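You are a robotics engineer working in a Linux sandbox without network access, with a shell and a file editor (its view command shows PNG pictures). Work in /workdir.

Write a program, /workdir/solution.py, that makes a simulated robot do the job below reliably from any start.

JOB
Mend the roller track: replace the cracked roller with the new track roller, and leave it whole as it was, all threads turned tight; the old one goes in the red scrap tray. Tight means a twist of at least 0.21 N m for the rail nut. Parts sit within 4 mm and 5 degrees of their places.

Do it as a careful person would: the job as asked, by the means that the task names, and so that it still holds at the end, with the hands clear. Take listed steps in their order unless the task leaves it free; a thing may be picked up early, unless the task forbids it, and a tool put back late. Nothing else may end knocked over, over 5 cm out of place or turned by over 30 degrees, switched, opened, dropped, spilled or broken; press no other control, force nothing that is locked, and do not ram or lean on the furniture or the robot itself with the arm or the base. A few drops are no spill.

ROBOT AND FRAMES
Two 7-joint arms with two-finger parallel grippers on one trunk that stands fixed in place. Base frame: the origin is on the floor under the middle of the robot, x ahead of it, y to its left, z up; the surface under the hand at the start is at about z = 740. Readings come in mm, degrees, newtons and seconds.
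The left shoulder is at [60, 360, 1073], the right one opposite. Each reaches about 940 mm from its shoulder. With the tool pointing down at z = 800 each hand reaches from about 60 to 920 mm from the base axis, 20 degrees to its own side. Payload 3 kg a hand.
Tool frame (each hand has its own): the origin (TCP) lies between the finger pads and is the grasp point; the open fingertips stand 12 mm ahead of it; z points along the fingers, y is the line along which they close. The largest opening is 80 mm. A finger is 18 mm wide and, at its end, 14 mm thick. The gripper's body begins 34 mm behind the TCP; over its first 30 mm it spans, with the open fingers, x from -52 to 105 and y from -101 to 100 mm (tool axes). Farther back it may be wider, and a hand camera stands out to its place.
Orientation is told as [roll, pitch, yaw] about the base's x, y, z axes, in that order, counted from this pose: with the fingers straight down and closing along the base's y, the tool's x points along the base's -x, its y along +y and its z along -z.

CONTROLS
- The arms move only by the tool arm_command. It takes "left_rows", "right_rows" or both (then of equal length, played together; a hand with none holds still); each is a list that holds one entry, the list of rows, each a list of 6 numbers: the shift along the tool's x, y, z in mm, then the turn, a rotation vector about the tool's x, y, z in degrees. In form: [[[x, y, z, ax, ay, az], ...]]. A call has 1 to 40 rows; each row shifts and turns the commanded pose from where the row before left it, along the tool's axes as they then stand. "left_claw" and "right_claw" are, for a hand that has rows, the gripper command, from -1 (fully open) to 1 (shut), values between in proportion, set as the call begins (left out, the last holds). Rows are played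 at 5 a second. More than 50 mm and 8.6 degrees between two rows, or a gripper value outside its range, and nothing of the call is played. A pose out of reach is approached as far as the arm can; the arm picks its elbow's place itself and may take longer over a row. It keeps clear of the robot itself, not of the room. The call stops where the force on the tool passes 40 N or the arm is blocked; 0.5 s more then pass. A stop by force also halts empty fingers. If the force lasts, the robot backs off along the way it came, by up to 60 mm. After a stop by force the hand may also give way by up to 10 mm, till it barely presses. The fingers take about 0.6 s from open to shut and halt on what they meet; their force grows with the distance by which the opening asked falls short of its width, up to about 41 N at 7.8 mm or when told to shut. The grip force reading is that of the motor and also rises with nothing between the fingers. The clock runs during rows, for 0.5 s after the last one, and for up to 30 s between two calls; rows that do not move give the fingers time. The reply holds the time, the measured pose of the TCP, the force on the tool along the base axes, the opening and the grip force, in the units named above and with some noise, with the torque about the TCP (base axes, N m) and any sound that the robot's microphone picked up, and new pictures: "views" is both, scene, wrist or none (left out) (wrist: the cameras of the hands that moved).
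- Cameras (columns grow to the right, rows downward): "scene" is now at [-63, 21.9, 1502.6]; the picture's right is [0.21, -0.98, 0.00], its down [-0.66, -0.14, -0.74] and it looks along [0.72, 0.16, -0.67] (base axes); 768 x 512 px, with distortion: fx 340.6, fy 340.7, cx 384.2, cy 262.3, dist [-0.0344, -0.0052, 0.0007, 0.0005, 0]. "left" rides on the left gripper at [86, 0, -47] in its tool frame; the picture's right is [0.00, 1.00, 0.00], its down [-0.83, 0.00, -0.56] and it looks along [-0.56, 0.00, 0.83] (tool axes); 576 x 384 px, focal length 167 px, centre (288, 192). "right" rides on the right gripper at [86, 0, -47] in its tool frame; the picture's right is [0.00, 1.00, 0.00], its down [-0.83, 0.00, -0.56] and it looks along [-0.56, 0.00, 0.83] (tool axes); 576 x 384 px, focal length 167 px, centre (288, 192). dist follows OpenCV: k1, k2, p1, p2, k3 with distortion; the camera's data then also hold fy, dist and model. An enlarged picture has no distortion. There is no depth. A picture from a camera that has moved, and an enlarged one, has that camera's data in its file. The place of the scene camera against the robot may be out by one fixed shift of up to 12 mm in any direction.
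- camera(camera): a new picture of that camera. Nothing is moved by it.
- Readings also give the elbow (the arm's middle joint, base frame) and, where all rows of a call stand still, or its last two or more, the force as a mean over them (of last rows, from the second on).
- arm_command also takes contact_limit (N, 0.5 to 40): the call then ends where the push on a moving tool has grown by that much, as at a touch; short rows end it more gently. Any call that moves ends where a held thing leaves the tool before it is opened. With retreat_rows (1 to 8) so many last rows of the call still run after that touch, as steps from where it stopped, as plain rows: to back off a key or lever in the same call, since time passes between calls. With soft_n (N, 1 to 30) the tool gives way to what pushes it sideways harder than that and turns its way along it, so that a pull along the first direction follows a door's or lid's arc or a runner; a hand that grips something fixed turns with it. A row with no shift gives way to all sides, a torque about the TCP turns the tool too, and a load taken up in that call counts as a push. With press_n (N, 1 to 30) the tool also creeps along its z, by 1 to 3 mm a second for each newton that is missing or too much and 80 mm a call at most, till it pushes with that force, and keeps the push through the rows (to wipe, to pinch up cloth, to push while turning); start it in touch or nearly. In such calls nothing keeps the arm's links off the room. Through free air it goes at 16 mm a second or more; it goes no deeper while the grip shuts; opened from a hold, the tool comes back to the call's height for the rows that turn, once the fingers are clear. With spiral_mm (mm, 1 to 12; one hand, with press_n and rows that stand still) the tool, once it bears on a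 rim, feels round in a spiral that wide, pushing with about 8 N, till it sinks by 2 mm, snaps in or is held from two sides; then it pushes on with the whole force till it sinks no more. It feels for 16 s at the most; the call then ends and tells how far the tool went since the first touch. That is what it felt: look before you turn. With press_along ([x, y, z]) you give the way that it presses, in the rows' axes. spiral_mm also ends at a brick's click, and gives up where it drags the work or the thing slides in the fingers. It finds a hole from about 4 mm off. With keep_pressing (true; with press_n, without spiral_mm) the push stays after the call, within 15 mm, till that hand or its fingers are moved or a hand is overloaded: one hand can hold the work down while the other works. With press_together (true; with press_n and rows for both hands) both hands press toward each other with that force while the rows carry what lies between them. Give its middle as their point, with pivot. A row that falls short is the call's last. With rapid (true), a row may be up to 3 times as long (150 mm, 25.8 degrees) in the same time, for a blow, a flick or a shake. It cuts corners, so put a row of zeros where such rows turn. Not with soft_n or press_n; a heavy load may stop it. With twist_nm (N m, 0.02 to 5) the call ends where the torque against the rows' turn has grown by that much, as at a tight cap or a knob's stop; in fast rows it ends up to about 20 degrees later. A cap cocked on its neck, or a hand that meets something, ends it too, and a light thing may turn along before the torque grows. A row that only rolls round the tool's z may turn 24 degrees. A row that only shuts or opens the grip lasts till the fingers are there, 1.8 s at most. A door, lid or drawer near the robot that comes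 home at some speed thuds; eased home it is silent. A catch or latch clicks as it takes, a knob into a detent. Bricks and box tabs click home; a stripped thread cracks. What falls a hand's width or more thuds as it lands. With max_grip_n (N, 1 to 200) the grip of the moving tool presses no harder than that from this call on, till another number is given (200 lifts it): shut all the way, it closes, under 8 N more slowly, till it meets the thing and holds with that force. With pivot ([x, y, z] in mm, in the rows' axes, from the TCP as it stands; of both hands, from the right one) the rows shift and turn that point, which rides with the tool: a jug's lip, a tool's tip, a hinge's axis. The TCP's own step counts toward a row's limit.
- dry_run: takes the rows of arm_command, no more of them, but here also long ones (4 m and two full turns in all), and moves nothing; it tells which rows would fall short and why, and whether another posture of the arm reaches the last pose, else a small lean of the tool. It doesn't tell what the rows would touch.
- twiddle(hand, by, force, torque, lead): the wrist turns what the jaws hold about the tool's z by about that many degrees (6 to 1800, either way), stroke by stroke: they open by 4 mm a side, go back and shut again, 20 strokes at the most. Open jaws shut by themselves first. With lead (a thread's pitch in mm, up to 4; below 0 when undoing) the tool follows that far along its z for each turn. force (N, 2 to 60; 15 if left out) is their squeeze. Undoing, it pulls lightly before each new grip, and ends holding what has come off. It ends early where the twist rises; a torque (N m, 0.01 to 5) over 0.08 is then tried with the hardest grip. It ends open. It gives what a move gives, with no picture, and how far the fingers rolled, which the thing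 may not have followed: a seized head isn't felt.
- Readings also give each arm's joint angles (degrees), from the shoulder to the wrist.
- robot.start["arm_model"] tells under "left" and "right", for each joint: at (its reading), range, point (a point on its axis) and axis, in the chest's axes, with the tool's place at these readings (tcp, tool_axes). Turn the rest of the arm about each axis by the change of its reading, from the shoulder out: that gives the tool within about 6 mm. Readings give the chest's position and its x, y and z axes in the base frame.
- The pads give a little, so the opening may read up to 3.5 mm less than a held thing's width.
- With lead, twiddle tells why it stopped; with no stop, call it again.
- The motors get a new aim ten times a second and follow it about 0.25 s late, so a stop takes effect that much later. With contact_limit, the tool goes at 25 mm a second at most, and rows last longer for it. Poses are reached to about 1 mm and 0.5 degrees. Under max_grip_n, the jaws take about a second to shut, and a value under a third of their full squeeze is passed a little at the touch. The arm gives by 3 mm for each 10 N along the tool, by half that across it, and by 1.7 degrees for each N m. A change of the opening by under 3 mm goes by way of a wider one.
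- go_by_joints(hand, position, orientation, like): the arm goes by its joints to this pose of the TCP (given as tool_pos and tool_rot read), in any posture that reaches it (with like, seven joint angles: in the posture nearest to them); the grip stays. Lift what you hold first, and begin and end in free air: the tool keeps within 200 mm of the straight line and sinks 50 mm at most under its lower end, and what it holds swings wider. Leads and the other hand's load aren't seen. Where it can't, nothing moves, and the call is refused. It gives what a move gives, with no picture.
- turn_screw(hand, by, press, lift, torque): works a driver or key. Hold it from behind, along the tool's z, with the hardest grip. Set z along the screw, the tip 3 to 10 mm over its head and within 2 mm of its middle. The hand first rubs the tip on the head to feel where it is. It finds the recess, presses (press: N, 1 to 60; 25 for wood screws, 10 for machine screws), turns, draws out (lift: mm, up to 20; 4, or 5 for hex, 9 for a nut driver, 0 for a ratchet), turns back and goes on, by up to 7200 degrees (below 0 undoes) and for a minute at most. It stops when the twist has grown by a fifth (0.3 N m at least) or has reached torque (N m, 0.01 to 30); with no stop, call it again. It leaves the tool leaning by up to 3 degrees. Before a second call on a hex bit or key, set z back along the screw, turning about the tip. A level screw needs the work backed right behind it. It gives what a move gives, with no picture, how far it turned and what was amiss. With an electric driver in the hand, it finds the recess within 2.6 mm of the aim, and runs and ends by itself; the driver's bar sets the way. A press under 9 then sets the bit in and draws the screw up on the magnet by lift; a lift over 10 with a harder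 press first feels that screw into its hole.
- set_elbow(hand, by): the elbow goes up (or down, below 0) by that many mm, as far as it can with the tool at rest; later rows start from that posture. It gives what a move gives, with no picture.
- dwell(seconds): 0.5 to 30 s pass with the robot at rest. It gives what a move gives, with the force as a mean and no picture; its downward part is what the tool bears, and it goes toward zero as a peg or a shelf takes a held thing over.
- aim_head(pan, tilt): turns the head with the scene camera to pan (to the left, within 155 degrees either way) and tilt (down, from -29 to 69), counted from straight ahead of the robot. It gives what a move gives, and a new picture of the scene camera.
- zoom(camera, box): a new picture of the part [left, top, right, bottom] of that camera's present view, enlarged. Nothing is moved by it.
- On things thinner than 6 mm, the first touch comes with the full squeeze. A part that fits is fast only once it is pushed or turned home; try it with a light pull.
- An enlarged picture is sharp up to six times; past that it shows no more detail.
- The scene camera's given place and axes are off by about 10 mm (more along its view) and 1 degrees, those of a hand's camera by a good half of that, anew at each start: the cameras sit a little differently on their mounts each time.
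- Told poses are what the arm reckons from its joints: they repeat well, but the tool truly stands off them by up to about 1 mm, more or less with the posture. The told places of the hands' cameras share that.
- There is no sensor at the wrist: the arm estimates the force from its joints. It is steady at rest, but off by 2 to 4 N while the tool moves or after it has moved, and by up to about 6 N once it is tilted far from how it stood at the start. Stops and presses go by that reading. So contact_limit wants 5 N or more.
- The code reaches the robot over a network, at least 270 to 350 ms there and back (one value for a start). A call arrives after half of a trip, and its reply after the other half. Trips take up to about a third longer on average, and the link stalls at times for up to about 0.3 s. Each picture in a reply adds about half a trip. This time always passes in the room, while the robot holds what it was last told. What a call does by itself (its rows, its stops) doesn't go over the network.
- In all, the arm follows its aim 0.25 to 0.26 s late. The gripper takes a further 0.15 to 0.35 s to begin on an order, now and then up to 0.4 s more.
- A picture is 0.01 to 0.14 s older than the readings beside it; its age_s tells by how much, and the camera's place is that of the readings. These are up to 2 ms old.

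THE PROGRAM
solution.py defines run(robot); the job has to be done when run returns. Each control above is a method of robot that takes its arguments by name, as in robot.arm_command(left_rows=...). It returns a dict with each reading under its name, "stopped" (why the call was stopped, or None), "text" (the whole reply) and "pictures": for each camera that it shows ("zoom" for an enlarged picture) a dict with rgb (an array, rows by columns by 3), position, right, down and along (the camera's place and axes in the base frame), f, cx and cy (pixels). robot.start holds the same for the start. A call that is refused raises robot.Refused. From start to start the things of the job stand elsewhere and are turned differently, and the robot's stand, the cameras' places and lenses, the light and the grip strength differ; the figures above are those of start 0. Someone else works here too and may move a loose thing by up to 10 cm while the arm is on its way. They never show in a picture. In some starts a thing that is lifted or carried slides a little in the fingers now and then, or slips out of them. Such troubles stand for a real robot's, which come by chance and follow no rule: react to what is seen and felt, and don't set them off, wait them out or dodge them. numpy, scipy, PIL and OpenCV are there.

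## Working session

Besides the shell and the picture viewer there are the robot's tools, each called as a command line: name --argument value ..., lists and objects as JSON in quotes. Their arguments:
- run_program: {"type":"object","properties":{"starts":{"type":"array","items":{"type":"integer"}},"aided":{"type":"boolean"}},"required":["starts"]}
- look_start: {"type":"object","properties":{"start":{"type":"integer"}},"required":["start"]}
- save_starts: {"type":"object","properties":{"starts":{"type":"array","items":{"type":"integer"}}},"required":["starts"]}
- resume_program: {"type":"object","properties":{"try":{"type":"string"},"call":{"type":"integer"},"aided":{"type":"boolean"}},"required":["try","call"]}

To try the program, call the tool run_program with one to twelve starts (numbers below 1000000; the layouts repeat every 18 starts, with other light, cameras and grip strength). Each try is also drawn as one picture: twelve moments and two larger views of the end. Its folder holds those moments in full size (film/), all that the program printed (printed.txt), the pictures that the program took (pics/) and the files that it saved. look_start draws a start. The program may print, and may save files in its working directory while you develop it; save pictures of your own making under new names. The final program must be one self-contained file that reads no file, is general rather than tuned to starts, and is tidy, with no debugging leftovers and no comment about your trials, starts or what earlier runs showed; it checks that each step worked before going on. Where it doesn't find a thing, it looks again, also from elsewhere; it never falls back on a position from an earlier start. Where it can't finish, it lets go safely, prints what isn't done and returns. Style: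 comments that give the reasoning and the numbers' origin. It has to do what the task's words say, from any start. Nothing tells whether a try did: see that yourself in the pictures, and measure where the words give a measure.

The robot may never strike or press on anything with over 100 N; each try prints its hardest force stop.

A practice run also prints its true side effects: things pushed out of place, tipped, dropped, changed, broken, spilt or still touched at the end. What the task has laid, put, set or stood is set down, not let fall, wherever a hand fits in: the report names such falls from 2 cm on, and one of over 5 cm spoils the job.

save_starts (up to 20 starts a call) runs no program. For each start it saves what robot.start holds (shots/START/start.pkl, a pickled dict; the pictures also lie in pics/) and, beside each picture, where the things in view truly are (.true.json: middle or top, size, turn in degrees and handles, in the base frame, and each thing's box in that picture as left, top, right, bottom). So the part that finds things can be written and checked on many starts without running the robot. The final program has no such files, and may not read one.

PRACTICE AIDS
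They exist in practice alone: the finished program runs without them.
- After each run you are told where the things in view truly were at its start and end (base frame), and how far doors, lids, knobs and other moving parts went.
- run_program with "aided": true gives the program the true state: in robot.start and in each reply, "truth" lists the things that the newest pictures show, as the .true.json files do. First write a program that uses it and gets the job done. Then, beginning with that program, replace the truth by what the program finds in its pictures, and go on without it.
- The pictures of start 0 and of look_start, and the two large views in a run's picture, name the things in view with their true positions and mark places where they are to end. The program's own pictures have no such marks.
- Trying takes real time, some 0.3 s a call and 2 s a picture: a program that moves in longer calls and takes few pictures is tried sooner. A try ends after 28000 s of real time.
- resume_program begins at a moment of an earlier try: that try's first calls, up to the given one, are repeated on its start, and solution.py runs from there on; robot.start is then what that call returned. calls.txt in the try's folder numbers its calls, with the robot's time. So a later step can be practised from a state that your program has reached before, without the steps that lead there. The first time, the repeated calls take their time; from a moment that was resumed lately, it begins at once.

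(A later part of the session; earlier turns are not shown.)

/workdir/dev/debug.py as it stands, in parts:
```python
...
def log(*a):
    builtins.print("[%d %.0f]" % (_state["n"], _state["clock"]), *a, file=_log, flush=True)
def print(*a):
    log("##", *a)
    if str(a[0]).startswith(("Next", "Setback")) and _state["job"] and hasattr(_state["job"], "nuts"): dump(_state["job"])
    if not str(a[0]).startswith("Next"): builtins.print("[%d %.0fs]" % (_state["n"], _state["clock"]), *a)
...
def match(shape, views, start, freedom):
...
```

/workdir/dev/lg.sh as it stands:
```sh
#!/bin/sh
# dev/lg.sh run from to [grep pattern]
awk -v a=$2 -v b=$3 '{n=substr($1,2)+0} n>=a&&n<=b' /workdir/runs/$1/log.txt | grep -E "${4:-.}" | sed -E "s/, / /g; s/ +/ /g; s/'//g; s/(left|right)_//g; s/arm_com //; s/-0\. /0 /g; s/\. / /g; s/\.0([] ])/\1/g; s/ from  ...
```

run_program --starts '[19,20,21,22,23,24,25,26,30,32,34,35]' --aided true

```text
start 19: the program ran to its end; ended at 941 s after 396 calls; force stops 0; side effects: none; picture: runs/022_start19/film.png
truly, at the start (base frame, mm): track roller middle [678.0, 150.0, 785.0], turned -90.0 degrees; track roller middle [860.0, 457.0, 765.0], turned 67.0 degrees; track roller middle [828.0, 150.0, 785.0], turned -90.0 degrees; track roller middle [903.0, 150.0, 785.0], turned -90.0 degrees; guide rail middle [790.0, 265.0, 810.0], turned -90.0 degrees; guide rail middle [790.0, 35.0, 810.0], turned -90.0 degrees; rail nut middle [790.0, 265.0, 839.0], turned -90.0 degrees; rail nut middle [790.0, 35.0, 839.0], turned -90.0 degrees; cracked roller middle [753.0, 150.0, 785.0], turned -90.0 degrees; red scrap tray top [790.0, -220.0, 745.0], turned -90.0 degrees; red scrap tray middle [790.0, -220.0, 760.0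], turned -90.0 degrees
truly, at the end (base frame, mm): track roller middle [678.0, 150.0, 785.0], turned -90.0 degrees; track roller middle [752.0, 150.0, 785.0], turned 90.0 degrees; track roller middle [828.0, 150.0, 785.0], turned -90.0 degrees; track roller middle [903.0, 150.0, 785.0], turned -90.0 degrees; guide rail middle [791.0, 265.0, 810.0], turned -90.0 degrees; guide rail middle [790.0, 34.0, 810.0], turned -90.0 degrees; rail nut middle [790.0, 265.0, 839.0], turned -41.0 degrees; rail nut middle [790.0, 35.0, 839.0], turned 133.0 degrees; cracked roller middle [793.0, -221.0, 770.0], turned -180.0 degrees; red scrap tray top [790.0, -220.0, 745.0], turned -90.0 degrees
[272 697s] The twist on the left nut is 0.04 N m.
[292 726s] The twist on the left nut is 0.22 N m.
[312 753s] The twist on the left nut is 0.44 N m.
[370 892s] The twist on the right nut is 0.04 N m.
[390 923s] The twist on the right nut is 0.63 N m.
[396 941s] The track is mended.

start 20: the program ran to its end; ended at 936 s after 384 calls; force stops 0; side effects: none; picture: runs/022_start20/film.png
truly, at the start (base frame, mm): track roller middle [578.0, 200.0, 785.0], turned -90.0 degrees; track roller middle [643.0, 493.0, 771.0], turned -54.0 degrees; track roller middle [728.0, 200.0, 785.0], turned -90.0 degrees; track roller middle [803.0, 200.0, 785.0], turned -90.0 degrees; guide rail middle [690.0, 315.0, 810.0], turned -90.0 degrees; guide rail middle [690.0, 85.0, 810.0], turned -90.0 degrees; rail nut middle [690.0, 315.0, 839.0], turned -90.0 degrees; rail nut middle [690.0, 85.0, 839.0], turned -90.0 degrees; cracked roller middle [653.0, 200.0, 785.0], turned -90.0 degrees; red scrap tray top [690.0, -170.0, 745.0], turned -90.0 degrees; roller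 rest middle [643.0, 493.0, 749.0], turned -54.0 degrees; red scrap tray middle [690.0, -170.0, 760.0], turned -90.0 degrees
truly, at the end (base frame, mm): track roller middle [578.0, 200.0, 785.0], turned -90.0 degrees; track roller middle [653.0, 200.0, 785.0], turned -90.0 degrees; track roller middle [728.0, 200.0, 785.0], turned -90.0 degrees; track roller middle [803.0, 200.0, 785.0], turned -90.0 degrees; guide rail middle [691.0, 315.0, 810.0], turned -90.0 degrees; guide rail middle [689.0, 86.0, 810.0], turned -90.0 degrees; rail nut middle [690.0, 315.0, 839.0], turned 70.0 degrees; rail nut middle [690.0, 85.0, 839.0], turned 32.0 degrees; cracked roller middle [693.0, -171.0, 770.0], turned -180.0 degrees; red scrap tray top [690.0, -170.0, 745.0], turned -90.0 degrees
[276 717s] The twist on the left nut is 0.18 N m.
[296 744s] The twist on the left nut is 0.66 N m.
[301 755s] Looking for the right nut.
[359 892s] The twist on the right nut is 0.07 N m.
[379 922s] The twist on the right nut is 0.40 N m.
[384 936s] The track is mended.

start 21: the program ran to its end; ended at 414 s after 156 calls; force stops 4, the hardest at 43 N; side effects: rb cracked is still touched; picture: runs/022_start21/film.png
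truly, at the start (base frame, mm): track roller middle [577.0, 150.0, 785.0], turned -90.0 degrees; track roller middle [463.0, 472.0, 765.0], turned 94.0 degrees; track roller middle [727.0, 150.0, 785.0], turned -90.0 degrees; track roller middle [802.0, 150.0, 785.0], turned -90.0 degrees; guide rail middle [690.0, 265.0, 810.0], turned -90.0 degrees; guide rail middle [690.0, 35.0, 810.0], turned -90.0 degrees; rail nut middle [690.0, 265.0, 839.0], turned -90.0 degrees; rail nut middle [690.0, 35.0, 839.0], turned -90.0 degrees; cracked roller middle [652.0, 150.0, 785.0], turned -90.0 degrees; red scrap tray top [690.0, -220.0, 745.0], turned -90.0 degrees; red scrap tray middle [690.0, -220.0, 760.0], turned -90.0 degrees; roller rest middle [610.0, 470.0, 749.0], turned -90.0 degrees
truly, at the end (base frame, mm): track roller middle [577.0, 150.0, 785.0], turned -90.0 degrees; track roller middle [463.0, 472.0, 765.0], turned 94.0 degrees; track roller middle [727.0, 150.0, 785.0], turned -90.0 degrees; track roller middle [802.0, 150.0, 785.0], turned -90.0 degrees; guide rail middle [498.0, -62.0, 760.0], turned -90.0 degrees; guide rail middle [669.0, -106.0, 760.0], turned -90.0 degrees; rail nut middle [642.0, 343.0, 749.0], turned -53.0 degrees; rail nut middle [471.0, -152.0, 749.0], turned -154.0 degrees; cracked roller middle [437.0, 146.0, 765.0], turned -90.0 degrees; red scrap tray top [690.0, -220.0, 745.0], turned -90.0 degrees; roller rest middle [610.0, 470.0, 749.0], turned -90.0 degrees; red scrap tray middle [690.0, -220.0, 760.0], turned -90.0 degrees
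[25 54s] Looking for the new roller.
[102 305s] Setback: the left rail has left the fingers.
[144 397s] Setback: the left arm was stopped on its way: stopped in row 24 (left hand): the force on the tool passed its limit at 40 N (the readings are from after the stop); the commanded pose is now the measured one.
[147 401s] Setback: the left arm was stopped on its way: stopped in row 2 (left hand): the force on the tool passed its limit at 43 N (the readings are from after the stop); the commanded pose is now the measured one.
[150 405s] Setback: the left arm was stopped on its way: stopped in row 3 (left hand): the force on the tool passed its limit at 40 N (the readings are from after the stop); the commanded pose is now the measured one.
[153 409s] Setback: the left arm was stopped on its way: stopped in row 3 (left hand): the force on the tool passed its limit at 41 N (the readings are from after the stop); the commanded pose is now the measured one.
[156 414s] Setback: the left arm falls short of its goal.
[156 414s] Not done: couldn't take off the cracked roller.

start 22: the program ran to its end; ended at 355 s after 121 calls; force stops 0; side effects: none; picture: runs/022_start22/film.png
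truly, at the start (base frame, mm): track roller middle [578.0, 100.0, 785.0], turned -90.0 degrees; track roller middle [719.0, 300.0, 765.0], turned 1.0 degrees; track roller middle [728.0, 100.0, 785.0], turned -90.0 degrees; track roller middle [803.0, 100.0, 785.0], turned -90.0 degrees; guide rail middle [690.0, 215.0, 810.0], turned -90.0 degrees; guide rail middle [690.0, -15.0, 810.0], turned -90.0 degrees; rail nut middle [690.0, 215.0, 839.0], turned -90.0 degrees; rail nut middle [690.0, -15.0, 839.0], turned -90.0 degrees; cracked roller middle [653.0, 100.0, 785.0], turned -90.0 degrees; red scrap tray top [690.0, -270.0, 745.0], turned -90.0 degrees; red scrap tray middle [690.0, -270.0, 760.0], turned -90.0 degrees; roller rest middle [610.0, 420.0, 749.0], turned -90.0 degrees
truly, at the end (base frame, mm): track roller middle [578.0, 100.0, 785.0], turned -90.0 degrees; track roller middle [719.0, 300.0, 765.0], turned 1.0 degrees; track roller middle [728.0, 100.0, 785.0], turned -90.0 degrees; track roller middle [803.0, 100.0, 785.0], turned -90.0 degrees; guide rail middle [690.0, 215.0, 810.0], turned -90.0 degrees; guide rail middle [690.0, -15.0, 810.0], turned -90.0 degrees; rail nut middle [742.0, 388.0, 749.0], turned -34.0 degrees; rail nut middle [419.0, -107.0, 749.0], turned -11.0 degrees; cracked roller middle [653.0, 100.0, 785.0], turned -90.0 degrees; red scrap tray top [690.0, -270.0, 745.0], turned -90.0 degrees; roller rest middle [610.0, 420.0, 749.0], turned -90.0 degrees
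[98 308s] Setback: the left rail has left the fingers.
[100 310s] Looking for the left rail.
[121 355s] Not done: the left rail is nowhere to be seen.

start 23: the program ran to its end; ended at 390 s after 133 calls; force stops 0; side effects: none; picture: runs/022_start23/film.png
truly, at the start (base frame, mm): track roller middle [628.0, 150.0, 785.0], turned -90.0 degrees; track roller middle [733.0, 332.0, 765.0], turned -5.0 degrees; track roller middle [778.0, 150.0, 785.0], turned -90.0 degrees; track roller middle [853.0, 150.0, 785.0], turned -90.0 degrees; guide rail middle [740.0, 265.0, 810.0], turned -90.0 degrees; guide rail middle [740.0, 35.0, 810.0], turned -90.0 degrees; rail nut middle [740.0, 265.0, 839.0], turned -90.0 degrees; rail nut middle [740.0, 35.0, 839.0], turned -90.0 degrees; cracked roller middle [703.0, 150.0, 785.0], turned -90.0 degrees; red scrap tray top [740.0, -220.0, 745.0], turned -90.0 degrees; red scrap tray middle [740.0, -220.0, 760.0], turned -90.0 degrees; roller rest middle [660.0, 470.0, 749.0], turned -90.0 degrees
truly, at the end (base frame, mm): track roller middle [628.0, 150.0, 785.0], turned -90.0 degrees; track roller middle [733.0, 332.0, 765.0], turned -5.0 degrees; track roller middle [778.0, 150.0, 785.0], turned -90.0 degrees; track roller middle [853.0, 150.0, 785.0], turned -90.0 degrees; guide rail middle [787.0, 541.0, 760.0], turned -150.0 degrees; guide rail middle [740.0, 34.0, 810.0], turned -90.0 degrees; rail nut middle [554.0, 344.0, 749.0], turned -37.0 degrees; rail nut middle [481.0, -87.0, 749.0], turned 109.0 degrees; cracked roller middle [703.0, 150.0, 785.0], turned -90.0 degrees; red scrap tray top [740.0, -220.0, 745.0], turned -90.0 degrees; roller rest middle [660.0, 470.0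, 749.0], turned -90.0 degrees
[113 351s] Setback: the right rail has left the fingers.
[115 353s] Looking for the right rail.
[133 385s] Not done: the hand doesn't fit round the right rail.

start 24: the program ran to its end; ended at 1009 s after 421 calls; force stops 0; side effects: none; picture: runs/022_start24/film.png
truly, at the start (base frame, mm): track roller middle [578.0, 150.0, 785.0], turned -90.0 degrees; track roller middle [449.0, 386.0, 765.0], turned -117.0 degrees; track roller middle [728.0, 150.0, 785.0], turned -90.0 degrees; track roller middle [803.0, 150.0, 785.0], turned -90.0 degrees; guide rail middle [690.0, 265.0, 810.0], turned -90.0 degrees; guide rail middle [690.0, 35.0, 810.0], turned -90.0 degrees; rail nut middle [690.0, 265.0, 839.0], turned -90.0 degrees; rail nut middle [690.0, 35.0, 839.0], turned -90.0 degrees; cracked roller middle [653.0, 150.0, 785.0], turned -90.0 degrees; red scrap tray top [690.0, -220.0, 745.0], turned -90.0 degrees; red scrap tray middle [690.0, -220.0, 760.0], turned -90.0 degrees; roller rest middle [610.0, 470.0, 749.0], turned -90.0 degrees
truly, at the end (base frame, mm): track roller middle [578.0, 150.0, 785.0], turned -90.0 degrees; track roller middle [653.0, 150.0, 785.0], turned -90.0 degrees; track roller middle [728.0, 150.0, 785.0], turned -90.0 degrees; track roller middle [803.0, 150.0, 785.0], turned -90.0 degrees; guide rail middle [691.0, 265.0, 810.0], turned -90.0 degrees; guide rail middle [691.0, 35.0, 810.0], turned -89.0 degrees; rail nut middle [690.0, 265.0, 839.0], turned -56.0 degrees; rail nut middle [690.0, 35.0, 839.0], turned -39.0 degrees; cracked roller middle [693.0, -220.0, 770.0], turned -180.0 degrees; red scrap tray top [690.0, -220.0, 745.0], turned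 -90.0 degrees
[278 723s] The twist on the left nut is 0.14 N m.
[298 752s] The twist on the left nut is 0.05 N m.
[318 781s] The twist on the left nut is 0.55 N m.
[376 935s] The twist on the right nut is 0.08 N m.
[396 964s] The twist on the right nut is 0.23 N m.
[416 994s] The twist on the right nut is 0.62 N m.
[421 1009s] The track is mended.

start 25: the program ran to its end; ended at 941 s after 412 calls; force stops 0; side effects: none; picture: runs/022_start25/film.png
truly, at the start (base frame, mm): track roller middle [578.0, 100.0, 785.0], turned -90.0 degrees; track roller middle [566.0, 387.0, 771.0], turned -88.0 degrees; track roller middle [728.0, 100.0, 785.0], turned -90.0 degrees; track roller middle [803.0, 100.0, 785.0], turned -90.0 degrees; guide rail middle [690.0, 215.0, 810.0], turned -90.0 degrees; guide rail middle [690.0, -15.0, 810.0], turned -90.0 degrees; rail nut middle [690.0, 215.0, 839.0], turned -90.0 degrees; rail nut middle [690.0, -15.0, 839.0], turned -90.0 degrees; cracked roller middle [653.0, 100.0, 785.0], turned -90.0 degrees; red scrap tray top [690.0, -270.0, 745.0], turned -90.0 degrees; roller rest middle [566.0, 387.0, 749.0], turned -88.0 degrees; leaflet middle [845.0, 521.0, 873.0], turned -98.0 degrees; red scrap tray middle [690.0, -270.0, 760.0], turned -90.0 degrees
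truly, at the end (base frame, mm): track roller middle [578.0, 100.0, 785.0], turned -90.0 degrees; track roller middle [652.0, 100.0, 785.0], turned -90.0 degrees; track roller middle [728.0, 100.0, 785.0], turned -90.0 degrees; track roller middle [803.0, 100.0, 785.0], turned -90.0 degrees; guide rail middle [691.0, 215.0, 810.0], turned -90.0 degrees; guide rail middle [690.0, -15.0, 810.0], turned -90.0 degrees; rail nut middle [690.0, 215.0, 839.0], turned 124.0 degrees; rail nut middle [690.0, -15.0, 839.0], turned 144.0 degrees; cracked roller middle [692.0, -270.0, 770.0], turned -180.0 degrees; red scrap tray top [690.0, -270.0, 745.0], turned -90.0 degrees
[270 683s] The twist on the left nut is 0.11 N m.
[290 712s] The twist on the left nut is 0.01 N m.
[310 741s] The twist on the left nut is 0.44 N m.
[356 822s] The twist on the right nut is 0.09 N m.
[386 897s] The twist on the right nut is 0.03 N m.
[406 925s] The twist on the right nut is 0.48 N m.
[412 941s] The track is mended.

start 26: the program ran to its end; ended at 1020 s after 440 calls; force stops 0; side effects: none; picture: runs/022_start26/film.png
truly, at the start (base frame, mm): track roller middle [628.0, 200.0, 785.0], turned -90.0 degrees; track roller middle [726.0, 570.0, 771.0], turned -84.0 degrees; track roller middle [778.0, 200.0, 785.0], turned -90.0 degrees; track roller middle [853.0, 200.0, 785.0], turned -90.0 degrees; guide rail middle [740.0, 315.0, 810.0], turned -90.0 degrees; guide rail middle [740.0, 85.0, 810.0], turned -90.0 degrees; rail nut middle [740.0, 315.0, 839.0], turned -90.0 degrees; rail nut middle [740.0, 85.0, 839.0], turned -90.0 degrees; cracked roller middle [703.0, 200.0, 785.0], turned -90.0 degrees; red scrap tray top [740.0, -170.0, 745.0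], turned -90.0 degrees
truly, at the end (base frame, mm): track roller middle [628.0, 200.0, 785.0], turned -90.0 degrees; track roller middle [703.0, 200.0, 785.0], turned -90.0 degrees; track roller middle [778.0, 200.0, 785.0], turned -90.0 degrees; track roller middle [853.0, 200.0, 785.0], turned -90.0 degrees; guide rail middle [740.0, 315.0, 810.0], turned -90.0 degrees; guide rail middle [740.0, 85.0, 810.0], turned -89.0 degrees; rail nut middle [740.0, 315.0, 839.0], turned -11.0 degrees; rail nut middle [740.0, 85.0, 839.0], turned 25.0 degrees; cracked roller middle [743.0, -169.0, 770.0], turned -180.0 degrees; red scrap tray top [740.0, -170.0, 745.0], turned -90.0 degrees
[278 732s] The twist on the left nut is 0.07 N m.
[298 761s] The twist on the left nut is 0.03 N m.
[318 787s] The twist on the left nut is 0.47 N m.
[374 917s] The twist on the right nut is 0.16 N m.
[394 947s] The twist on the right nut is 0.12 N m.
[414 978s] The twist on the right nut is 0.12 N m.
[434 1004s] The twist on the right nut is 0.57 N m.
[440 1020s] The track is mended.

start 30: the program ran to its end; ended at 1040 s after 443 calls; force stops 0; side effects: none; picture: runs/022_start30/film.png
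truly, at the start (base frame, mm): track roller middle [628.0, 200.0, 785.0], turned -90.0 degrees; track roller middle [775.0, 522.0, 771.0], turned -68.0 degrees; track roller middle [778.0, 200.0, 785.0], turned -90.0 degrees; track roller middle [853.0, 200.0, 785.0], turned -90.0 degrees; guide rail middle [740.0, 315.0, 810.0], turned -90.0 degrees; guide rail middle [740.0, 85.0, 810.0], turned -90.0 degrees; rail nut middle [740.0, 315.0, 839.0], turned -90.0 degrees; rail nut middle [740.0, 85.0, 839.0], turned -90.0 degrees; cracked roller middle [703.0, 200.0, 785.0], turned -90.0 degrees; red scrap tray top [740.0, -170.0, 745.0], turned -90.0 degrees; red scrap tray middle [740.0, -170.0, 760.0], turned -90.0 degrees; roller rest middle [775.0, 522.0, 749.0], turned -68.0 degrees
truly, at the end (base frame, mm): track roller middle [628.0, 200.0, 785.0], turned -90.0 degrees; track roller middle [703.0, 201.0, 785.0], turned -90.0 degrees; track roller middle [778.0, 200.0, 785.0], turned -90.0 degrees; track roller middle [853.0, 200.0, 785.0], turned -90.0 degrees; guide rail middle [739.0, 315.0, 810.0], turned -91.0 degrees; guide rail middle [739.0, 85.0, 810.0], turned -90.0 degrees; rail nut middle [740.0, 315.0, 839.0], turned 2.0 degrees; rail nut middle [740.0, 85.0, 839.0], turned 32.0 degrees; cracked roller middle [743.0, -170.0, 770.0], turned -180.0 degrees; red scrap tray top [740.0, -170.0, 745.0], turned -90.0 degrees
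[281 749s] The twist on the left nut is 0.07 N m.
[301 779s] The twist on the left nut is 0.19 N m.
[321 805s] The twist on the left nut is 0.39 N m.
[377 935s] The twist on the right nut is 0.22 N m.
[397 964s] The twist on the right nut is 0.14 N m.
[417 992s] The twist on the right nut is 0.17 N m.
[437 1024s] The twist on the right nut is 0.39 N m.
[443 1040s] The track is mended.

start 32: the program ran to its end; ended at 916 s after 380 calls; force stops 0; side effects: none; picture: runs/022_start32/film.png
truly, at the start (base frame, mm): track roller middle [627.0, 200.0, 785.0], turned -90.0 degrees; track roller middle [799.0, 554.0, 771.0], turned -114.0 degrees; track roller middle [777.0, 200.0, 785.0], turned -90.0 degrees; track roller middle [852.0, 200.0, 785.0], turned -90.0 degrees; guide rail middle [740.0, 315.0, 810.0], turned -90.0 degrees; guide rail middle [740.0, 85.0, 810.0], turned -90.0 degrees; rail nut middle [740.0, 315.0, 839.0], turned -90.0 degrees; rail nut middle [740.0, 85.0, 839.0], turned -90.0 degrees; cracked roller middle [702.0, 200.0, 785.0], turned -90.0 degrees; red scrap tray top [740.0, -170.0, 745.0], turned -90.0 degrees
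truly, at the end (base frame, mm): track roller middle [627.0, 200.0, 785.0], turned -90.0 degrees; track roller middle [703.0, 200.0, 785.0], turned -90.0 degrees; track roller middle [777.0, 200.0, 785.0], turned -90.0 degrees; track roller middle [852.0, 200.0, 785.0], turned -90.0 degrees; guide rail middle [741.0, 315.0, 810.0], turned -90.0 degrees; guide rail middle [741.0, 86.0, 810.0], turned -90.0 degrees; rail nut middle [740.0, 315.0, 839.0], turned -42.0 degrees; rail nut middle [740.0, 85.0, 839.0], turned 115.0 degrees; cracked roller middle [743.0, -170.0, 770.0], turned -180.0 degrees; red scrap tray top [740.0, -170.0, 745.0], turned -90.0 degrees
[275 696s] The twist on the left nut is 0.15 N m.
[295 726s] The twist on the left nut is 0.08 N m.
[315 753s] The twist on the left nut is 0.47 N m.
[375 901s] The twist on the right nut is 0.45 N m.
[380 916s] The track is mended.

start 34: the program ran to its end; ended at 921 s after 376 calls; force stops 0; side effects: none; picture: runs/022_start34/film.png
truly, at the start (base frame, mm): track roller middle [627.0, 200.0, 785.0], turned -90.0 degrees; track roller middle [815.0, 506.0, 765.0], turned -93.0 degrees; track roller middle [777.0, 200.0, 785.0], turned -90.0 degrees; track roller middle [852.0, 200.0, 785.0], turned -90.0 degrees; guide rail middle [740.0, 315.0, 810.0], turned -90.0 degrees; guide rail middle [740.0, 85.0, 810.0], turned -90.0 degrees; rail nut middle [740.0, 315.0, 839.0], turned -90.0 degrees; rail nut middle [740.0, 85.0, 839.0], turned -90.0 degrees; cracked roller middle [702.0, 200.0, 785.0], turned -90.0 degrees; red scrap tray top [740.0, -170.0, 745.0], turned -90.0 degrees; red scrap tray middle [740.0, -170.0, 760.0], turned -90.0 degrees; roller rest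 middle [660.0, 520.0, 749.0], turned -90.0 degrees
truly, at the end (base frame, mm): track roller middle [627.0, 200.0, 785.0], turned -90.0 degrees; track roller middle [702.0, 200.0, 785.0], turned -90.0 degrees; track roller middle [777.0, 200.0, 785.0], turned -90.0 degrees; track roller middle [852.0, 200.0, 785.0], turned -90.0 degrees; guide rail middle [741.0, 315.0, 810.0], turned -90.0 degrees; guide rail middle [741.0, 85.0, 810.0], turned -90.0 degrees; rail nut middle [740.0, 315.0, 839.0], turned -12.0 degrees; rail nut middle [740.0, 85.0, 839.0], turned 130.0 degrees; cracked roller middle [744.0, -169.0, 770.0], turned -180.0 degrees; red scrap tray top [740.0, -170.0, 745.0], turned -90.0 degrees
[274 708s] The twist on the left nut is 0.15 N m.
[294 736s] The twist on the left nut is 0.52 N m.
[351 875s] The twist on the right nut is 0.00 N m.
[371 906s] The twist on the right nut is 0.33 N m.
[376 921s] The track is mended.

start 35: the program ran to its end; ended at 568 s after 236 calls; force stops 1, the hardest at 40 N; side effects: none; picture: runs/022_start35/film.png
truly, at the start (base frame, mm): track roller middle [528.0, 150.0, 785.0], turned -90.0 degrees; track roller middle [630.0, 477.0, 771.0], turned -54.0 degrees; track roller middle [678.0, 150.0, 785.0], turned -90.0 degrees; track roller middle [753.0, 150.0, 785.0], turned -90.0 degrees; guide rail middle [640.0, 265.0, 810.0], turned -90.0 degrees; guide rail middle [640.0, 35.0, 810.0], turned -90.0 degrees; rail nut middle [640.0, 265.0, 839.0], turned -90.0 degrees; rail nut middle [640.0, 35.0, 839.0], turned -90.0 degrees; cracked roller middle [603.0, 150.0, 785.0], turned -90.0 degrees; red scrap tray top [640.0, -220.0, 745.0], turned -90.0 degrees; roller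 rest middle [630.0, 477.0, 749.0], turned -54.0 degrees; red scrap tray middle [640.0, -220.0, 760.0], turned -90.0 degrees; leaflet middle [843.0, 538.0, 873.0], turned -93.0 degrees
truly, at the end (base frame, mm): track roller middle [528.0, 150.0, 785.0], turned -90.0 degrees; track roller middle [603.0, 150.0, 785.0], turned -90.0 degrees; track roller middle [678.0, 150.0, 785.0], turned -90.0 degrees; track roller middle [753.0, 150.0, 785.0], turned -90.0 degrees; guide rail middle [641.0, 265.0, 810.0], turned -90.0 degrees; guide rail middle [576.0, -36.0, 751.0], turned 90.0 degrees; rail nut middle [480.0, 442.0, 749.0], turned -53.0 degrees; rail nut middle [372.0, -18.0, 749.0], turned -62.0 degrees; cracked roller middle [641.0, -220.0, 770.0], turned -180.0 degrees; red scrap tray top [640.0, -220.0, 745.0], turned -90.0 degrees; roller rest middle [627.0, 473.0, 749.0], turned -56.0 degrees; leaflet middle [843.0, 538.0, 873.0], turned -93.0 degrees
[207 518s] Setback: the right rail has left the fingers.
[215 529s] Setback: the fingers missed the right rail.
[217 531s] Looking for the right rail.
[236 565s] Not done: the hand doesn't fit round the right rail.
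```

```bash
cd /workdir; for x in "22 93 101" "23 108 118" "21 96 108" "35 198 218"; do set -- $x; echo == $1; W=190 dev/lg.sh 022_start$1 $2 $3; done
```

```text
== 22
[93 296] l {rows: 2} [689.5 213.6 868.2] [-0.1 0.3 -0.1] [-2.7 1.4 0.6] 34.6 0 tz 0.04 j7 26.6 
[94 300] l {rows: 12 cl: 9.0} [689.6 214.4 821.5] [-0.1 0.3 -0.1] [-1.9 1.5 -0.1] 34.6 0.2 tz 0.08 j7 28.6 
[95 302] l {rows: 4 max_grip_n: 200 claw: 1.0} [689.6 214.4 821.6] [-0.1 0.2 -0.1] [-1.9 1.8 -1.2] 21.9 42.9 tz 0.02 j7 28.6 
[96 303] l dwell {seconds: 0.5} [689.5 214.3 821.6] [-0.1 0.1 -0.1] [-2.2 0.8 -0.8] 21.9 43 tz 0.08 j7 28.7
[97 303] match guide rail [v097_left] 0.99 [689.5 214.1 810.5 -0.1 0 -0.1] TRUE [690 215 810] yaw -90 tilt 0
[97 303] held left rail [ 0 -11.1 -0.1]
[98 308] l {rows: 20 cl: 14.0} [689.8 213.6 875.9] [-0.1 0.3 -0.1] [-1.4 0.7 0.2] 0 29.3 tz 0.07 j7 26.5  STOP20 the held thing left the tool; the commanded pose is now the measured one
[98 308] ## Setback: the left rail has left the fingers.
[99 310] l {rows: 3 claw: 0.15} [689.4 212.8 935.8] [-0.1 0.3 -0.1] [-3.1 0.1 0.3] 33.9 0.1 tz 0 j7 24.3 
[100 310] match guide rail [v100_left] 0.39 [684.4 215.1 864.1 -0.1 0.2 -0.3] TRUE [690 215 810] yaw -90 tilt 0
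[100 310] ## Looking for the left rail.
[101 313] l {rows: 3 claw: -1.0} [689.6 213.4 949.9] [-0.1 -0.2 -0.1] [-1.6 1.1 -1.1] 79.8 0 tz -0.07 j7 23.9 
== 23
[108 339] l {rows: 2} [741.8 34 867.4] [0.1 0 0.4] [-1.2 -0.8 0] 33.8 0 tz -0.15 j7 28.6 
[109 342] l {rows: 12 cl: 9.0} [741.5 33.8 820.3] [0.1 0 0.4] [-0.1 -1.7 1.7] 33.8 0 tz -0.1 j7 28.7 
[110 344] l {rows: 4 max_grip_n: 200 claw: 1.0} [741.7 34.1 820.6] [0.1 -0.1 0.3] [-0.6 -0.8 1.1] 21.8 39 tz -0.05 j7 28.6 
[111 346] l dwell {seconds: 0.5} [741.7 34.2 820.6] [0.1 -0.3 0.3] [-0.8 -0.5 1.5] 21.8 38.9 tz -0.13 j7 28.7
[112 346] match guide rail [v112_left] 0.89 [739.4 34.3 810.4 0.1 0 0.1] TRUE [740 34 810] yaw -90 tilt 0
[112 346] held right rail [ -2.4 -10.2 0.3]
[113 351] l {rows: 20 cl: 14.0} [742.2 34.2 882.3] [0.1 -0.1 0.4] [-1.7 -0.1 -1.4] 0 24.6 tz 0.01 j7 28.4 
[113 351] ## Setback: the right rail has left the fingers.
[114 353] l {rows: 3 claw: 0.15} [739.6 34.6 942.6] [0 0.3 0.4] [-0.6 -1 0.7] 34 0 tz -0.23 j7 28.1 
[115 353] match guide rail [v115_left] 0.41 [740.7 27.6 865.3 0.1 -0.1 -0.2] TRUE [740 34 810] yaw -90 tilt 0
[115 353] ## Looking for the right rail.
[116 356] l {rows: 3 claw: -1.0} [739.7 34.8 948.7] [0 0.3 0.4] [-0.9 -1.9 0.8] 80 0 tz -0.19 j7 28.1 
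[117 356] match guide rail [v117_left] 0.47 [924.1 32.4 759.8 0 0 -0.2] TRUE [740 34 810] yaw -90 tilt 0
[118 356] match guide rail [v118_left] 0.54 [900.2 32.8 759.1 0 -0.2 -0.1] TRUE [740 34 810] yaw -90 tilt 0
== 21
[96 292] match guide rail [v096_left] 0.99 [689.1 264.9 811.2 0 0.7 0.1] TRUE [690 265 810] yaw -90 tilt 0
[97 294] l {rows: 2} [688.5 265 867.3] [0 0.6 0.2] [-0.5 0 0.9] 33.8 0 tz -0.08 j7 15 
[98 297] l {rows: 12 cl: 9.0} [688.9 265.5 821.1] [0 0.7 0.2] [0.8 1.6 0.7] 33.8 0.1 tz 0.03 j7 15.7 
[99 299] l {rows: 4 max_grip_n: 200 claw: 1.0} [688.9 265.5 821.2] [0 0.6 0.1] [1 2.3 0.5] 22 42.1 tz 0.03 j7 15.7 
[100 301] l dwell {seconds: 0.5} [689 265.5 821.3] [0 0.4 0.1] [0.4 2.4 0.1] 22 42.1 tz -0.09 j7 15.7
[101 301] match guide rail [v101_left] 0.89 [689.9 265.2 810.5 0 0.2 0.2] TRUE [690 265 810] yaw -90 tilt 0
[101 301] held left rail [ 1 -10.8 -0.2]
[102 305] l {rows: 20 cl: 14.0} [689.4 265.4 849.6] [0 0.6 0.2] [-1 1.2 -2] 7.4 41.8 tz -0.21 j7 15.1  STOP14 the force on the tool changed by as much as was asked; the commanded pose now li
[102 305] ## Setback: the left rail has left the fingers.
[103 306] l {rows: 3 claw: 0.15} [690.2 265.3 910.7] [0 0.4 0.3] [-0.1 1.1 -0.8] 34.4 0.2 tz -0.25 j7 14 
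[104 306] match guide rail [v104_left] 0.91 [690.1 265.1 817.2 0 -1.2 0.4] TRUE [690 265 810] yaw -90 tilt 0
[105 308] l {rows: 3 claw: 0.15} [689.4 264.5 889.1] [-0.1 -1.2 0.3] [1 2.8 1.2] 34.4 0.2 tz 0.14 j7 14.7 
[106 308] match guide rail [v106_left] 0.91 [690 265 813.6 0 -0.8 0.4] TRUE [690 265 810] yaw -90 tilt 0
[107 310] l {rows: 3} [689.9 265 870.3] [-0.2 -0.7 0.3] [0.9 -0.2 1.4] 34.4 0 tz 0.07 j7 14.7 
[108 314] l {rows: 12 cl: 9.0} [689.5 264.7 823.9] [-0.2 -0.7 0.2] [0 1.3 1.9] 34.4 0.1 tz 0.05 j7 15.6 
== 35
[198 500] l {rows: 3 claw: 0.15} [641.2 264.9 881.2] [0 0.3 0.1] [-0.5 0.9 0.2] 33.9 0.1 tz 0.31 j7 21.2  stops so far: 1 the hardest at 40 N
[199 500] match guide rail [v199_left] 0.99 [640.5 265.1 810.9 0.1 0.4 0 ] TRUE [641 265 810] yaw -90 tilt 0
[199 500] ## Next: fit the right rail.
[200 506] l {rows: 26 claw: 0.15} [561 -80.2 830.6] [0 0.3 0.1] [-0.8 1.5 1.8] 33.9 0.1 tz -0.02 j7 56.3  stops so far: 1 the hardest at 40 N
[201 506] match guide rail [v201_left] 1.00 [561.4 -79.6 760.7 0.1 0.3 0 ] TRUE [561 -79 760] yaw -90 tilt 0
[202 508] l {rows: 3} [560.5 -80.3 815.4] [0 0.3 0.1] [0.2 1.6 0] 33.9 0 tz -0.09 j7 57.3  stops so far: 1 the hardest at 40 N
[203 511] l {rows: 12 cl: 9.0} [561.6 -80.2 771.7] [0.1 -0.1 0.1] [-0.7 1.1 0.3] 33.9 0.2 tz -0.02 j7 58.5  stops so far: 1 the hardest at 40 N
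[204 513] l {rows: 4 max_grip_n: 200 claw: 1.0} [561.6 -80.2 771.7] [0 -0.2 0.1] [0.1 1 -0.2] 21.9 39.8 tz 0.16 j7 58.5  stops so far: 1 the hardest at 40 N
[205 514] l dwell {seconds: 0.5} [561.6 -80.3 771.7] [0 -0.3 0] [-0.9 0.9 -0.1] 21.9 39.9 tz 0.17 j7 58.6 stops so far: 1 the hardest at 40 N
[206 514] match guide rail [v206_left] 0.98 [562 -80.6 760 0 0.2 0 ] TRUE [562 -80 760] yaw -90 tilt 0
[206 514] held right rail [ 0.3 -11.7 0.5]
[207 518] l {rows: 15} [603.3 -18.8 831] [0 -0.2 0.1] [0.1 -0.3 0.7] 0 31.2 tz 0.08 j7 50  stops so far: 1 the hardest at 40 N STOP9 the held thing left the tool; the commanded pose is now t
[207 518] ## Setback: the right rail has left the fingers.
[208 519] l {rows: 3 claw: 0.15} [602.7 -19.3 889.7] [-0.1 0.2 0.1] [-1.2 0.5 0.5] 34 0 tz 0.09 j7 47.8  stops so far: 1 the hardest at 40 N
[209 519] match guide rail [v209_left] 0.59 [611.3 -29.2 820.9 0 -0.3 0.2] TRUE [576 -36 751] yaw 90 tilt 90
[210 521] l {rows: 3 claw: 0.15} [610.6 -29.7 890.9] [-0.1 -0.3 0.1] [-0.5 0.3 -0.3] 34 0.1 tz 0.15 j7 48.3  stops so far: 1 the hardest at 40 N
[211 521] match guide rail [v211_left] 0.56 [614.7 -34 821 0 -0.3 0.1] TRUE [576 -36 751] yaw 90 tilt 90
[212 523] l {rows: 2} [614.2 -34.5 875.9] [-0.1 -0.3 0.1] [-0.7 -0.7 1] 34 0 tz 0 j7 48.7  stops so far: 1 the hardest at 40 N
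[213 526] l {rows: 12 cl: 9.0} [614.4 -34.5 832] [-0.1 -0.3 0.1] [0 0.6 0] 34 0.1 tz 0.08 j7 49.7  stops so far: 1 the hardest at 40 N
[214 528] l {rows: 4 max_grip_n: 200 claw: 1.0} [614.4 -34.5 831.9] [-0.1 -0.3 0.1] [0.2 1 0.1] 0 31 tz 0.12 j7 49.7  stops so far: 1 the hardest at 40 N
[215 529] l {rows: 1 claw: 0.15} [614.4 -34.5 831.9] [-0.1 -0.3 0.1] [0.3 1 0.7] 34 0.1 tz 0.11 j7 49.7  stops so far: 1 the hardest at 40 N
[215 529] ## Setback: the fingers missed the right rail.
[216 531] l {rows: 3 claw: 0.15} [615 -34 892.2] [-0.1 -0.3 0.1] [-1.1 0.6 0.7] 34 0.1 tz 0.18 j7 48.5  stops so far: 1 the hardest at 40 N
[217 531] match guide rail [v217_left] 0.55 [615 -35.9 821.5 0 -0.2 0.1] TRUE [576 -36 751] yaw 90 tilt 90
[217 531] ## Looking for the right rail.
[218 534] l {rows: 4 claw: -1.0} [615 -34 950.1] [0.1 0 0.1] [-0.1 1.1 -0.1] 80 0 tz 0.02 j7 46.6  stops so far: 1 the hardest at 40 N
```

```bash
cd /workdir && W=230 dev/lg.sh 022_start21 136 148; W=200 dev/lg.sh 022_start21 20 40 "match|part|##"
```

```text
[136 378] match cracked roller [v136_left] 0.92 [651.9 150.1 785 0 0.3 -89.8] TRUE [652 150 785] yaw -90 tilt 0
[137 380] l {rows: 2} [652.8 149.6 840.7] [0.1 0 -90] [-1 0.8 1] 61.9 0.1 tz -0.05 j7 -53 
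[138 384] l {rows: 14 cl: 9.0} [652.7 149.7 786.9] [0 0.5 -90] [0.5 1.1 0.9] 61.9 0.1 tz 0.02 j7 -50.7 
[139 386] l {rows: 4 max_grip_n: 200 claw: 1.0} [652.6 149.9 786.9] [0 0.6 -90] [0.5 1.5 0.7] 49.3 42 tz 0.04 j7 -50.7 
[140 387] l dwell {seconds: 0.5} [652.6 150 786.9] [0 0.6 -90] [0.4 1.2 0.6] 49.3 42.5 tz -0.1 j7 -50.6
[142 387] match cracked roller [v141_left v142_scene] 0.93 [652.2 150.4 785.1 0 0 -89.8] TRUE [653 150 785] yaw -90 tilt 0
[142 387] held cracked roller [-0.4 -1.8 -0.6]
[143 391] l {rows: 5 cl: 14.0} [652.4 150.2 801.2] [0 0.5 -89.9] [-0.5 -0.7 -2.5] 47.5 41.9 tz -0.17 j7 -51.2 
[144 397] l {rows: 24} [434.7 145.9 781.5] [0 0.5 -90] [-1.1 0.6 1.9] 47.5 41.9 tz -0.05 j7 -32.6  stops so far: 1 the hardest at 40 N STOP24 the force on the tool passed its limit at 40 N (the readings are from after the stop); t
[144 397] ## Setback: the left arm was stopped on its way: STOP24 the force on the tool passed its limit at 40 N (the readings are from after the stop); the commanded pose is now the measured one.
[145 398] l {rows: 3} [434.8 145.8 781.4] [0 0.5 -90] [-3.4 2.4 13.5] 47.5 41.3 tz -0.12 j7 -32.6  stops so far: 1 the hardest at 40 N
[146 400] l {rows: 3} [435 145.7 781.4] [0 0.5 -90] [-7.5 4.5 29.4] 47.5 41.6 tz 0.03 j7 -32.7  stops so far: 1 the hardest at 40 N
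[147 401] l {rows: 2} [436.1 145.9 781.5] [-0.1 0.5 -89.9] [-2 0.5 3.7] 47.5 41.4 tz 0.1 j7 -32.8  stops so far: 2 the hardest at 43 N STOP2 the force on the tool passed its limit at 43 N (the readings are from after the stop); th
[147 401] ## Setback: the left arm was stopped on its way: STOP2 the force on the tool passed its limit at 43 N (the readings are from after the stop); the commanded pose is now the measured one.
[148 402] l {rows: 3} [436 145.9 781.5] [0.2 0.5 -89.9] [-1.5 2.5 11.8] 47.5 41.7 tz 0.2 j7 -32.4  stops so far: 2 the hardest at 43 N
[21 54] match track roller [v021_scene] 0.67 [853.1 484.8 766.3 0 0.7 14.9] TRUE [802 150 785] yaw -90 tilt 0
[21 54] match track roller [v021_scene] 0.56 [808.4 382.5 764.3 0 -0.2 -11.9] TRUE [802 150 785] yaw -90 tilt 0
[21 54] match track roller [v021_scene] 0.71 [804.4 582.1 764.4 0 -0.1 78 ] TRUE [463 472 765] yaw 94 tilt 0
[21 54] match track roller [v021_scene] 0.49 [842.6 421 764.3 0 0.1 -42.6] TRUE [802 150 785] yaw -90 tilt 0
[21 54] match track roller [v021_scene] 0.52 [978 511.8 761.9 0 0.1 -38.8] TRUE [802 150 785] yaw -90 tilt 0
[22 54] match track roller [v022_scene] 0.57 [807.5 584.3 764.4 0 -0.1 78.3] TRUE [463 472 765] yaw 94 tilt 0
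[23 54] match track roller [v023_scene] 0.47 [849.9 479.4 765.8 0.1 1.6 16.8] TRUE [802 150 785] yaw -90 tilt 0
[24 54] match track roller [v024_scene] 0.42 [806.2 384.7 763.2 0 -0.3 -12.1] TRUE [802 150 785] yaw -90 tilt 0
[25 54] ## Looking for the new roller.
[27 62] match track roller [v027_left] 0.96 [460.9 472.5 766.6 0 0.6 -85 ] TRUE [463 472 765] yaw 94 tilt 0
[27 62] match track roller [v027_left] 0.29 [224.2 412.2 764.9 0 -0.4 -90 ] TRUE [463 472 765] yaw 94 tilt 0
[28 62] match track roller [v028_left] 0.97 [460.3 472.3 767 0 0.9 -84.7] TRUE [463 472 765] yaw 94 tilt 0
[30 65] match red scrap tray [v030_scene] 0.94 [ 692.1 -219.4 760 0 0 -0.3] 
[31 65] match red scrap tray [v031_scene] 0.89 [ 690.4 -219.3 760 0 0 0.1] 
[32 65] part left rail [689.5 265.5 810 0 0 0 ] [498 -61 760 0 0 0.]
[32 65] part right rail [689.5 35.5 810 0 0 0 ] [ 669 -106 760 0 0 0.]
[32 65] part left nut [689.5 265.5 839 0 0 0 ] [642 344 749 0 0 -90.]
[32 65] part right nut [689.5 35.5 839 0 0 0 ] [ 471 -151 749 0 0 -150.]
[32 65] part cracked roller [652 150.5 785 0 0 -90 ] [435 146 765 0 0 -90.]
[32 65] part roller [577 150.5 785 0 0 -90 ] None
[32 65] part roller [727 150.5 785 0 0 -90 ] None
[32 65] part roller [802 150.5 785 0 0 -90 ] None
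[32 65] part new roller [460.3 472.3 765 0 0 -84.7] None
[32 65] part scrap tray [ 690.4 -219.3 760 0 0 0.1] None
[32 65] ## Next: take off the left nut.
[34 77] match rail nut [v034_left] 0.91 [689.1 265.4 839.4 0 0 -0.8] TRUE [690 265 839] yaw -90 tilt 0
```

```bash
cd /workdir && cat > dev/held.py <<'EOF'
import re,sys,glob
for r in sorted(glob.glob(sys.argv[1])):
    out=[]; last=None
    for l in open(r+'/log.txt'):
        if '## Next' in l: last=None
        m=re.match(r'\[(\d+) (\d+)\]\s+held (.*) \[(.*)\]',l)
        if m:
            v=list(map(float,m[4].split()))
            if last and last[0]==m[3] and max(abs(a-b) for a,b in zip(v,last[1]))>2.5: out.append('%s %s %s'%(m[1],m[3],[round(a-b,1) for a,b in zip(v,last[1])]))
            last=(m[3],v)
        if 'left the' in l and '##' in l: out.append(l.strip()); last=None
    print(r,' | '.join(out))
EOF
python3 dev/held.py 'runs/022*'; W=230 dev/lg.sh 022_start35 135 198 "STOP|held|##"
```

```text
runs/022_start19 
runs/022_start20 
runs/022_start21 [102 305] ## Setback: the left rail has left the fingers.
runs/022_start22 [98 308] ## Setback: the left rail has left the fingers.
runs/022_start23 [113 351] ## Setback: the right rail has left the fingers.
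runs/022_start24 
runs/022_start25 
runs/022_start26 
runs/022_start30 216 right rail [9.8, -0.3, 0.1]
runs/022_start32 
runs/022_start34 
runs/022_start35 [207 518] ## Setback: the right rail has left the fingers.
[136 367] ## Next: lay the cracked roller in the tray.
[146 396] held cracked roller [-1.7 0.2 0.4]
[153 413] held cracked roller [-2.4 -0.1 0.5]
[160 430] ## Next: fit the new roller.
[168 444] held new roller [-0.7 -1.6 -0.1]
[172 453] held new roller [-0.8 -2.7 -0.1]
[177 461] held new roller [-0.8 -2.9 -0.2]
[181 466] ## Next: fit the left rail.
[188 480] held left rail [ 1 -10.6 0.1]
[191 486] held left rail [ 1 -10.3 0.2]
[195 495] held left rail [ 1 -10.6 0.3]
```

View /workdir/runs/022_start35/film.png

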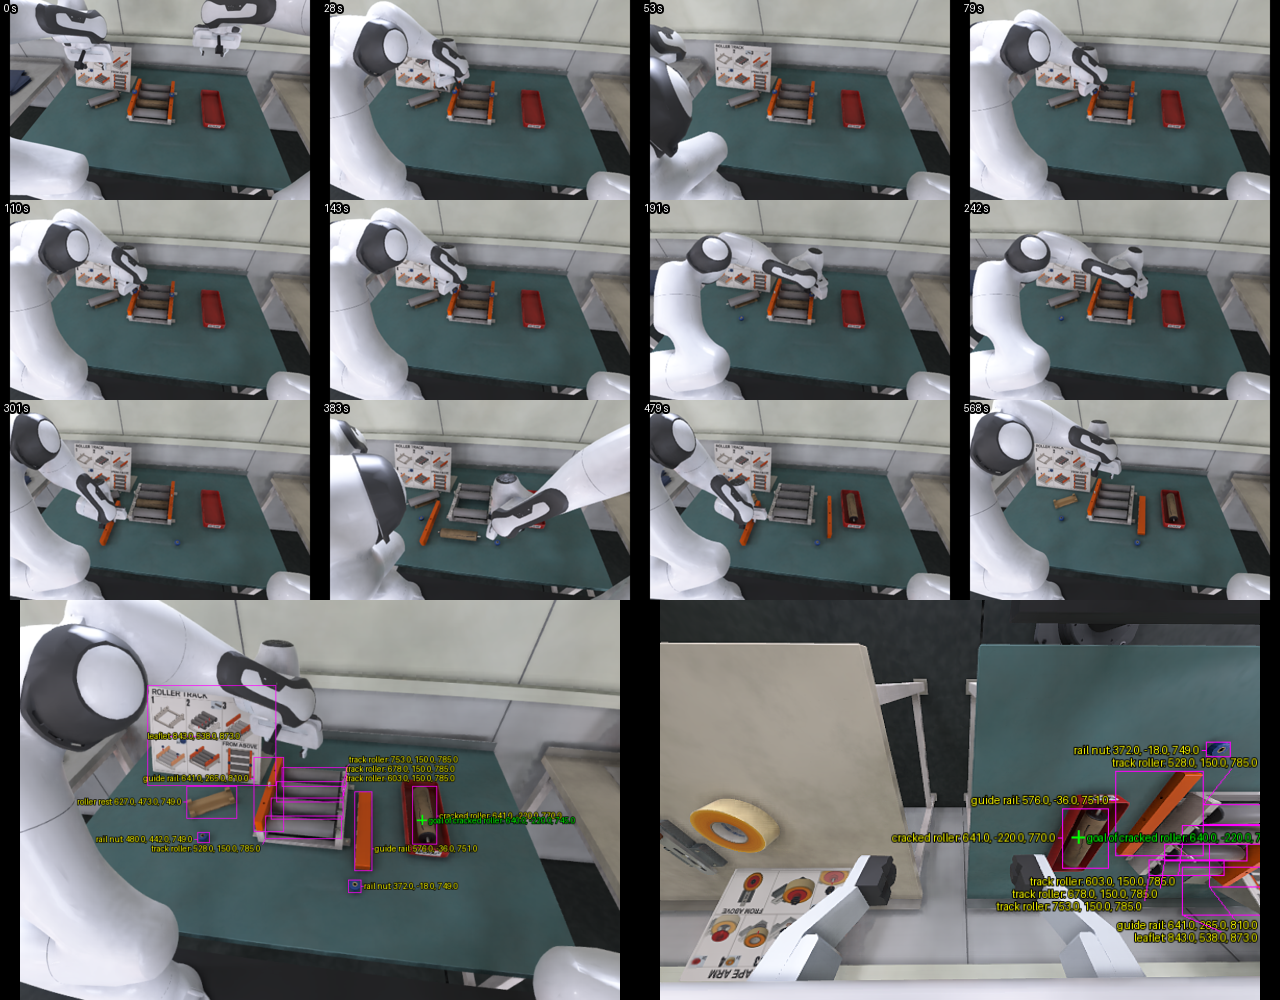

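```bash
cd /workdir && grep -n -B4 -A3 -m1 "stops so far" runs/022_start35/log.txt | cut -c1-330; ls runs/022_start35 | grep -E "v2[0-3].*png"; W=200 dev/lg.sh 022_start30 212 222
```

```text
150-[130 359] l dwell {'seconds': 0.5} [390.2, 190.6, 786.8] [0.1, 0.2, -90.1] [0.6, 0.7, -2.6] 49.4 39.9 tz 0.04 j7 -29.5
151-[132 359]    match cracked roller ['v131_left', 'v132_scene'] 0.78 [390.3 190.6 787.    0.1  -0.2 -89.9] from [390.2 190.4 787.2   0.1  -0.1 -90.1] TRUE [390.0, 190.0, 787.0] yaw -90.0 tilt 0
152-[132 359]    held cracked roller [-0.   0.2 -0.4]
153-[133 362] l arm_com {'left_rows': 3} [389.5, 191.8, 773.8] [0.1, 0.2, -90.1] [0.0, 0.8, -1.3] 49.4 40.1 tz 0.04 j7 -25.1 left joints allow a turn about the tool's z of: [200.0, -230.0]
154:[134 363] l arm_com {'left_rows': 5, 'contact_limit': 7.0} [389.9, 190.3, 764.6] [0.1, 0.3, -90.1] [1.7, -0.1, -2.3] 49.4 39.6 tz 0.0 j7 -21.3 left joints allow a turn about the tool's z of: [200.0, -230.0] stops so far: 1, the hardest at 40 N stopped in row 5 (left hand): the force on the tool passed its limit at 40 N (the 
155-[135 365] l arm_com {'left_rows': 1, 'left_claw': -0.55} [389.8, 190.6, 764.5] [0.1, 0.3, -90.1] [0.0, 0.8, 0.1] 62.2 0.1 tz -0.02 j7 -21.3 left joints allow a turn about the tool's z of: [200.0, -230.0] stops so far: 1, the hardest at 40 N
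156-[136 367] l arm_com {'left_rows': 4} [390.0, 190.8, 809.4] [0.1, 0.3, -90.1] [-0.8, 0.5, 0.6] 62.2 0.1 tz 0.14 j7 -37.8 left joints allow a turn about the tool's z of: [190.0, -180.0] stops so far: 1, the hardest at 40 N
157-[136 367] ## Next: lay the cracked roller in the tray.
v201_left.png
v206_left.png
v209_left.png
v211_left.png
v217_left.png
v219_left.png
v220_left.png
v221_left.png
v224_scene.png
v225_scene.png
v226_scene.png
v227_scene.png
v229_left.png
v231_left.png
v233_left.png
v234_left.png
v235_left.png
v236_left.png
[212 577] l dwell {seconds: 0.5} [687.3 -33.9 770.3] [-0.1 -0.3 0.1] [0 0.4 2.4] 21.9 43.6 tz -0.2 j7 38.1
[213 577] match guide rail [v213_left] 0.51 [708.2 -33.9 760.3 -0.1 -0.1 0.1] TRUE [718 -34 760] yaw -90 tilt 0
[213 577] held right rail [ 20.8 -10.1 0.2]
[214 581] l {rows: 15} [719.4 85.2 885.6] [-0.2 0.1 0.1] [0.4 -1.5 -4.1] 21.9 44.1 tz -0.08 j7 28.2 
[215 582] l dwell {seconds: 0.5} [719.3 85 885.7] [-0.2 0.1 0.1] [0.5 -1.5 -4.3] 21.9 44.1 tz -0.17 j7 28.2
[216 582] match guide rail [v216_left] 0.47 [749.9 85.1 875.3 -0.2 0.4 0.1] TRUE [750 85 875] yaw -90 tilt 0
[216 582] held right rail [ 30.6 -10.4 0.3]
[217 584] l {rows: 3} [710.5 84.9 882.4] [0.4 -0.2 0.1] [1.9 -0.3 -2.7] 21.9 44.8 tz -0.01 j7 29.1 
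[218 587] l {rows: 23 cl: 7.0} [710 84.9 860.4] [0.4 -0.2 0.1] [1.7 -0.8 -2.8] 21.9 43.9 tz -0.13 j7 29.3  STOP10 the force on the tool changed by as much as was asked; the commanded pose now lies on 
[219 607] l {rows: 3 press_n: 8 spiral_mm: 2} [708.4 83.8 821.7] [1.2 -0.4 0.8] [5.8 4.4 5.1] 21.9 44 tz -0.42 j7 30.8  the left tool went since the first touch: [-1.6 -0.7 -0.2]
[220 608] l dwell {seconds: 0.5} [708.4 83.8 821.7] [1.1 -0.4 0.8] [5.7 4.6 5.3] 21.9 44.1 tz -0.44 j7 30.8
[221 608] match guide rail [v221_left] 0.88 [738.8 84.5 811.3 1.1 -0.1 0.6] TRUE [739 85 811] yaw -89 tilt 1
[221 608] held right rail [ 30.4 -10.6 0.3]
[222 611] l {rows: 1 claw: 0.15} [708.4 83.9 821.8] [1.2 -0.4 0.8] [1.2 -1.5 -1] 33.9 0 tz 0.02 j7 30.7 
```

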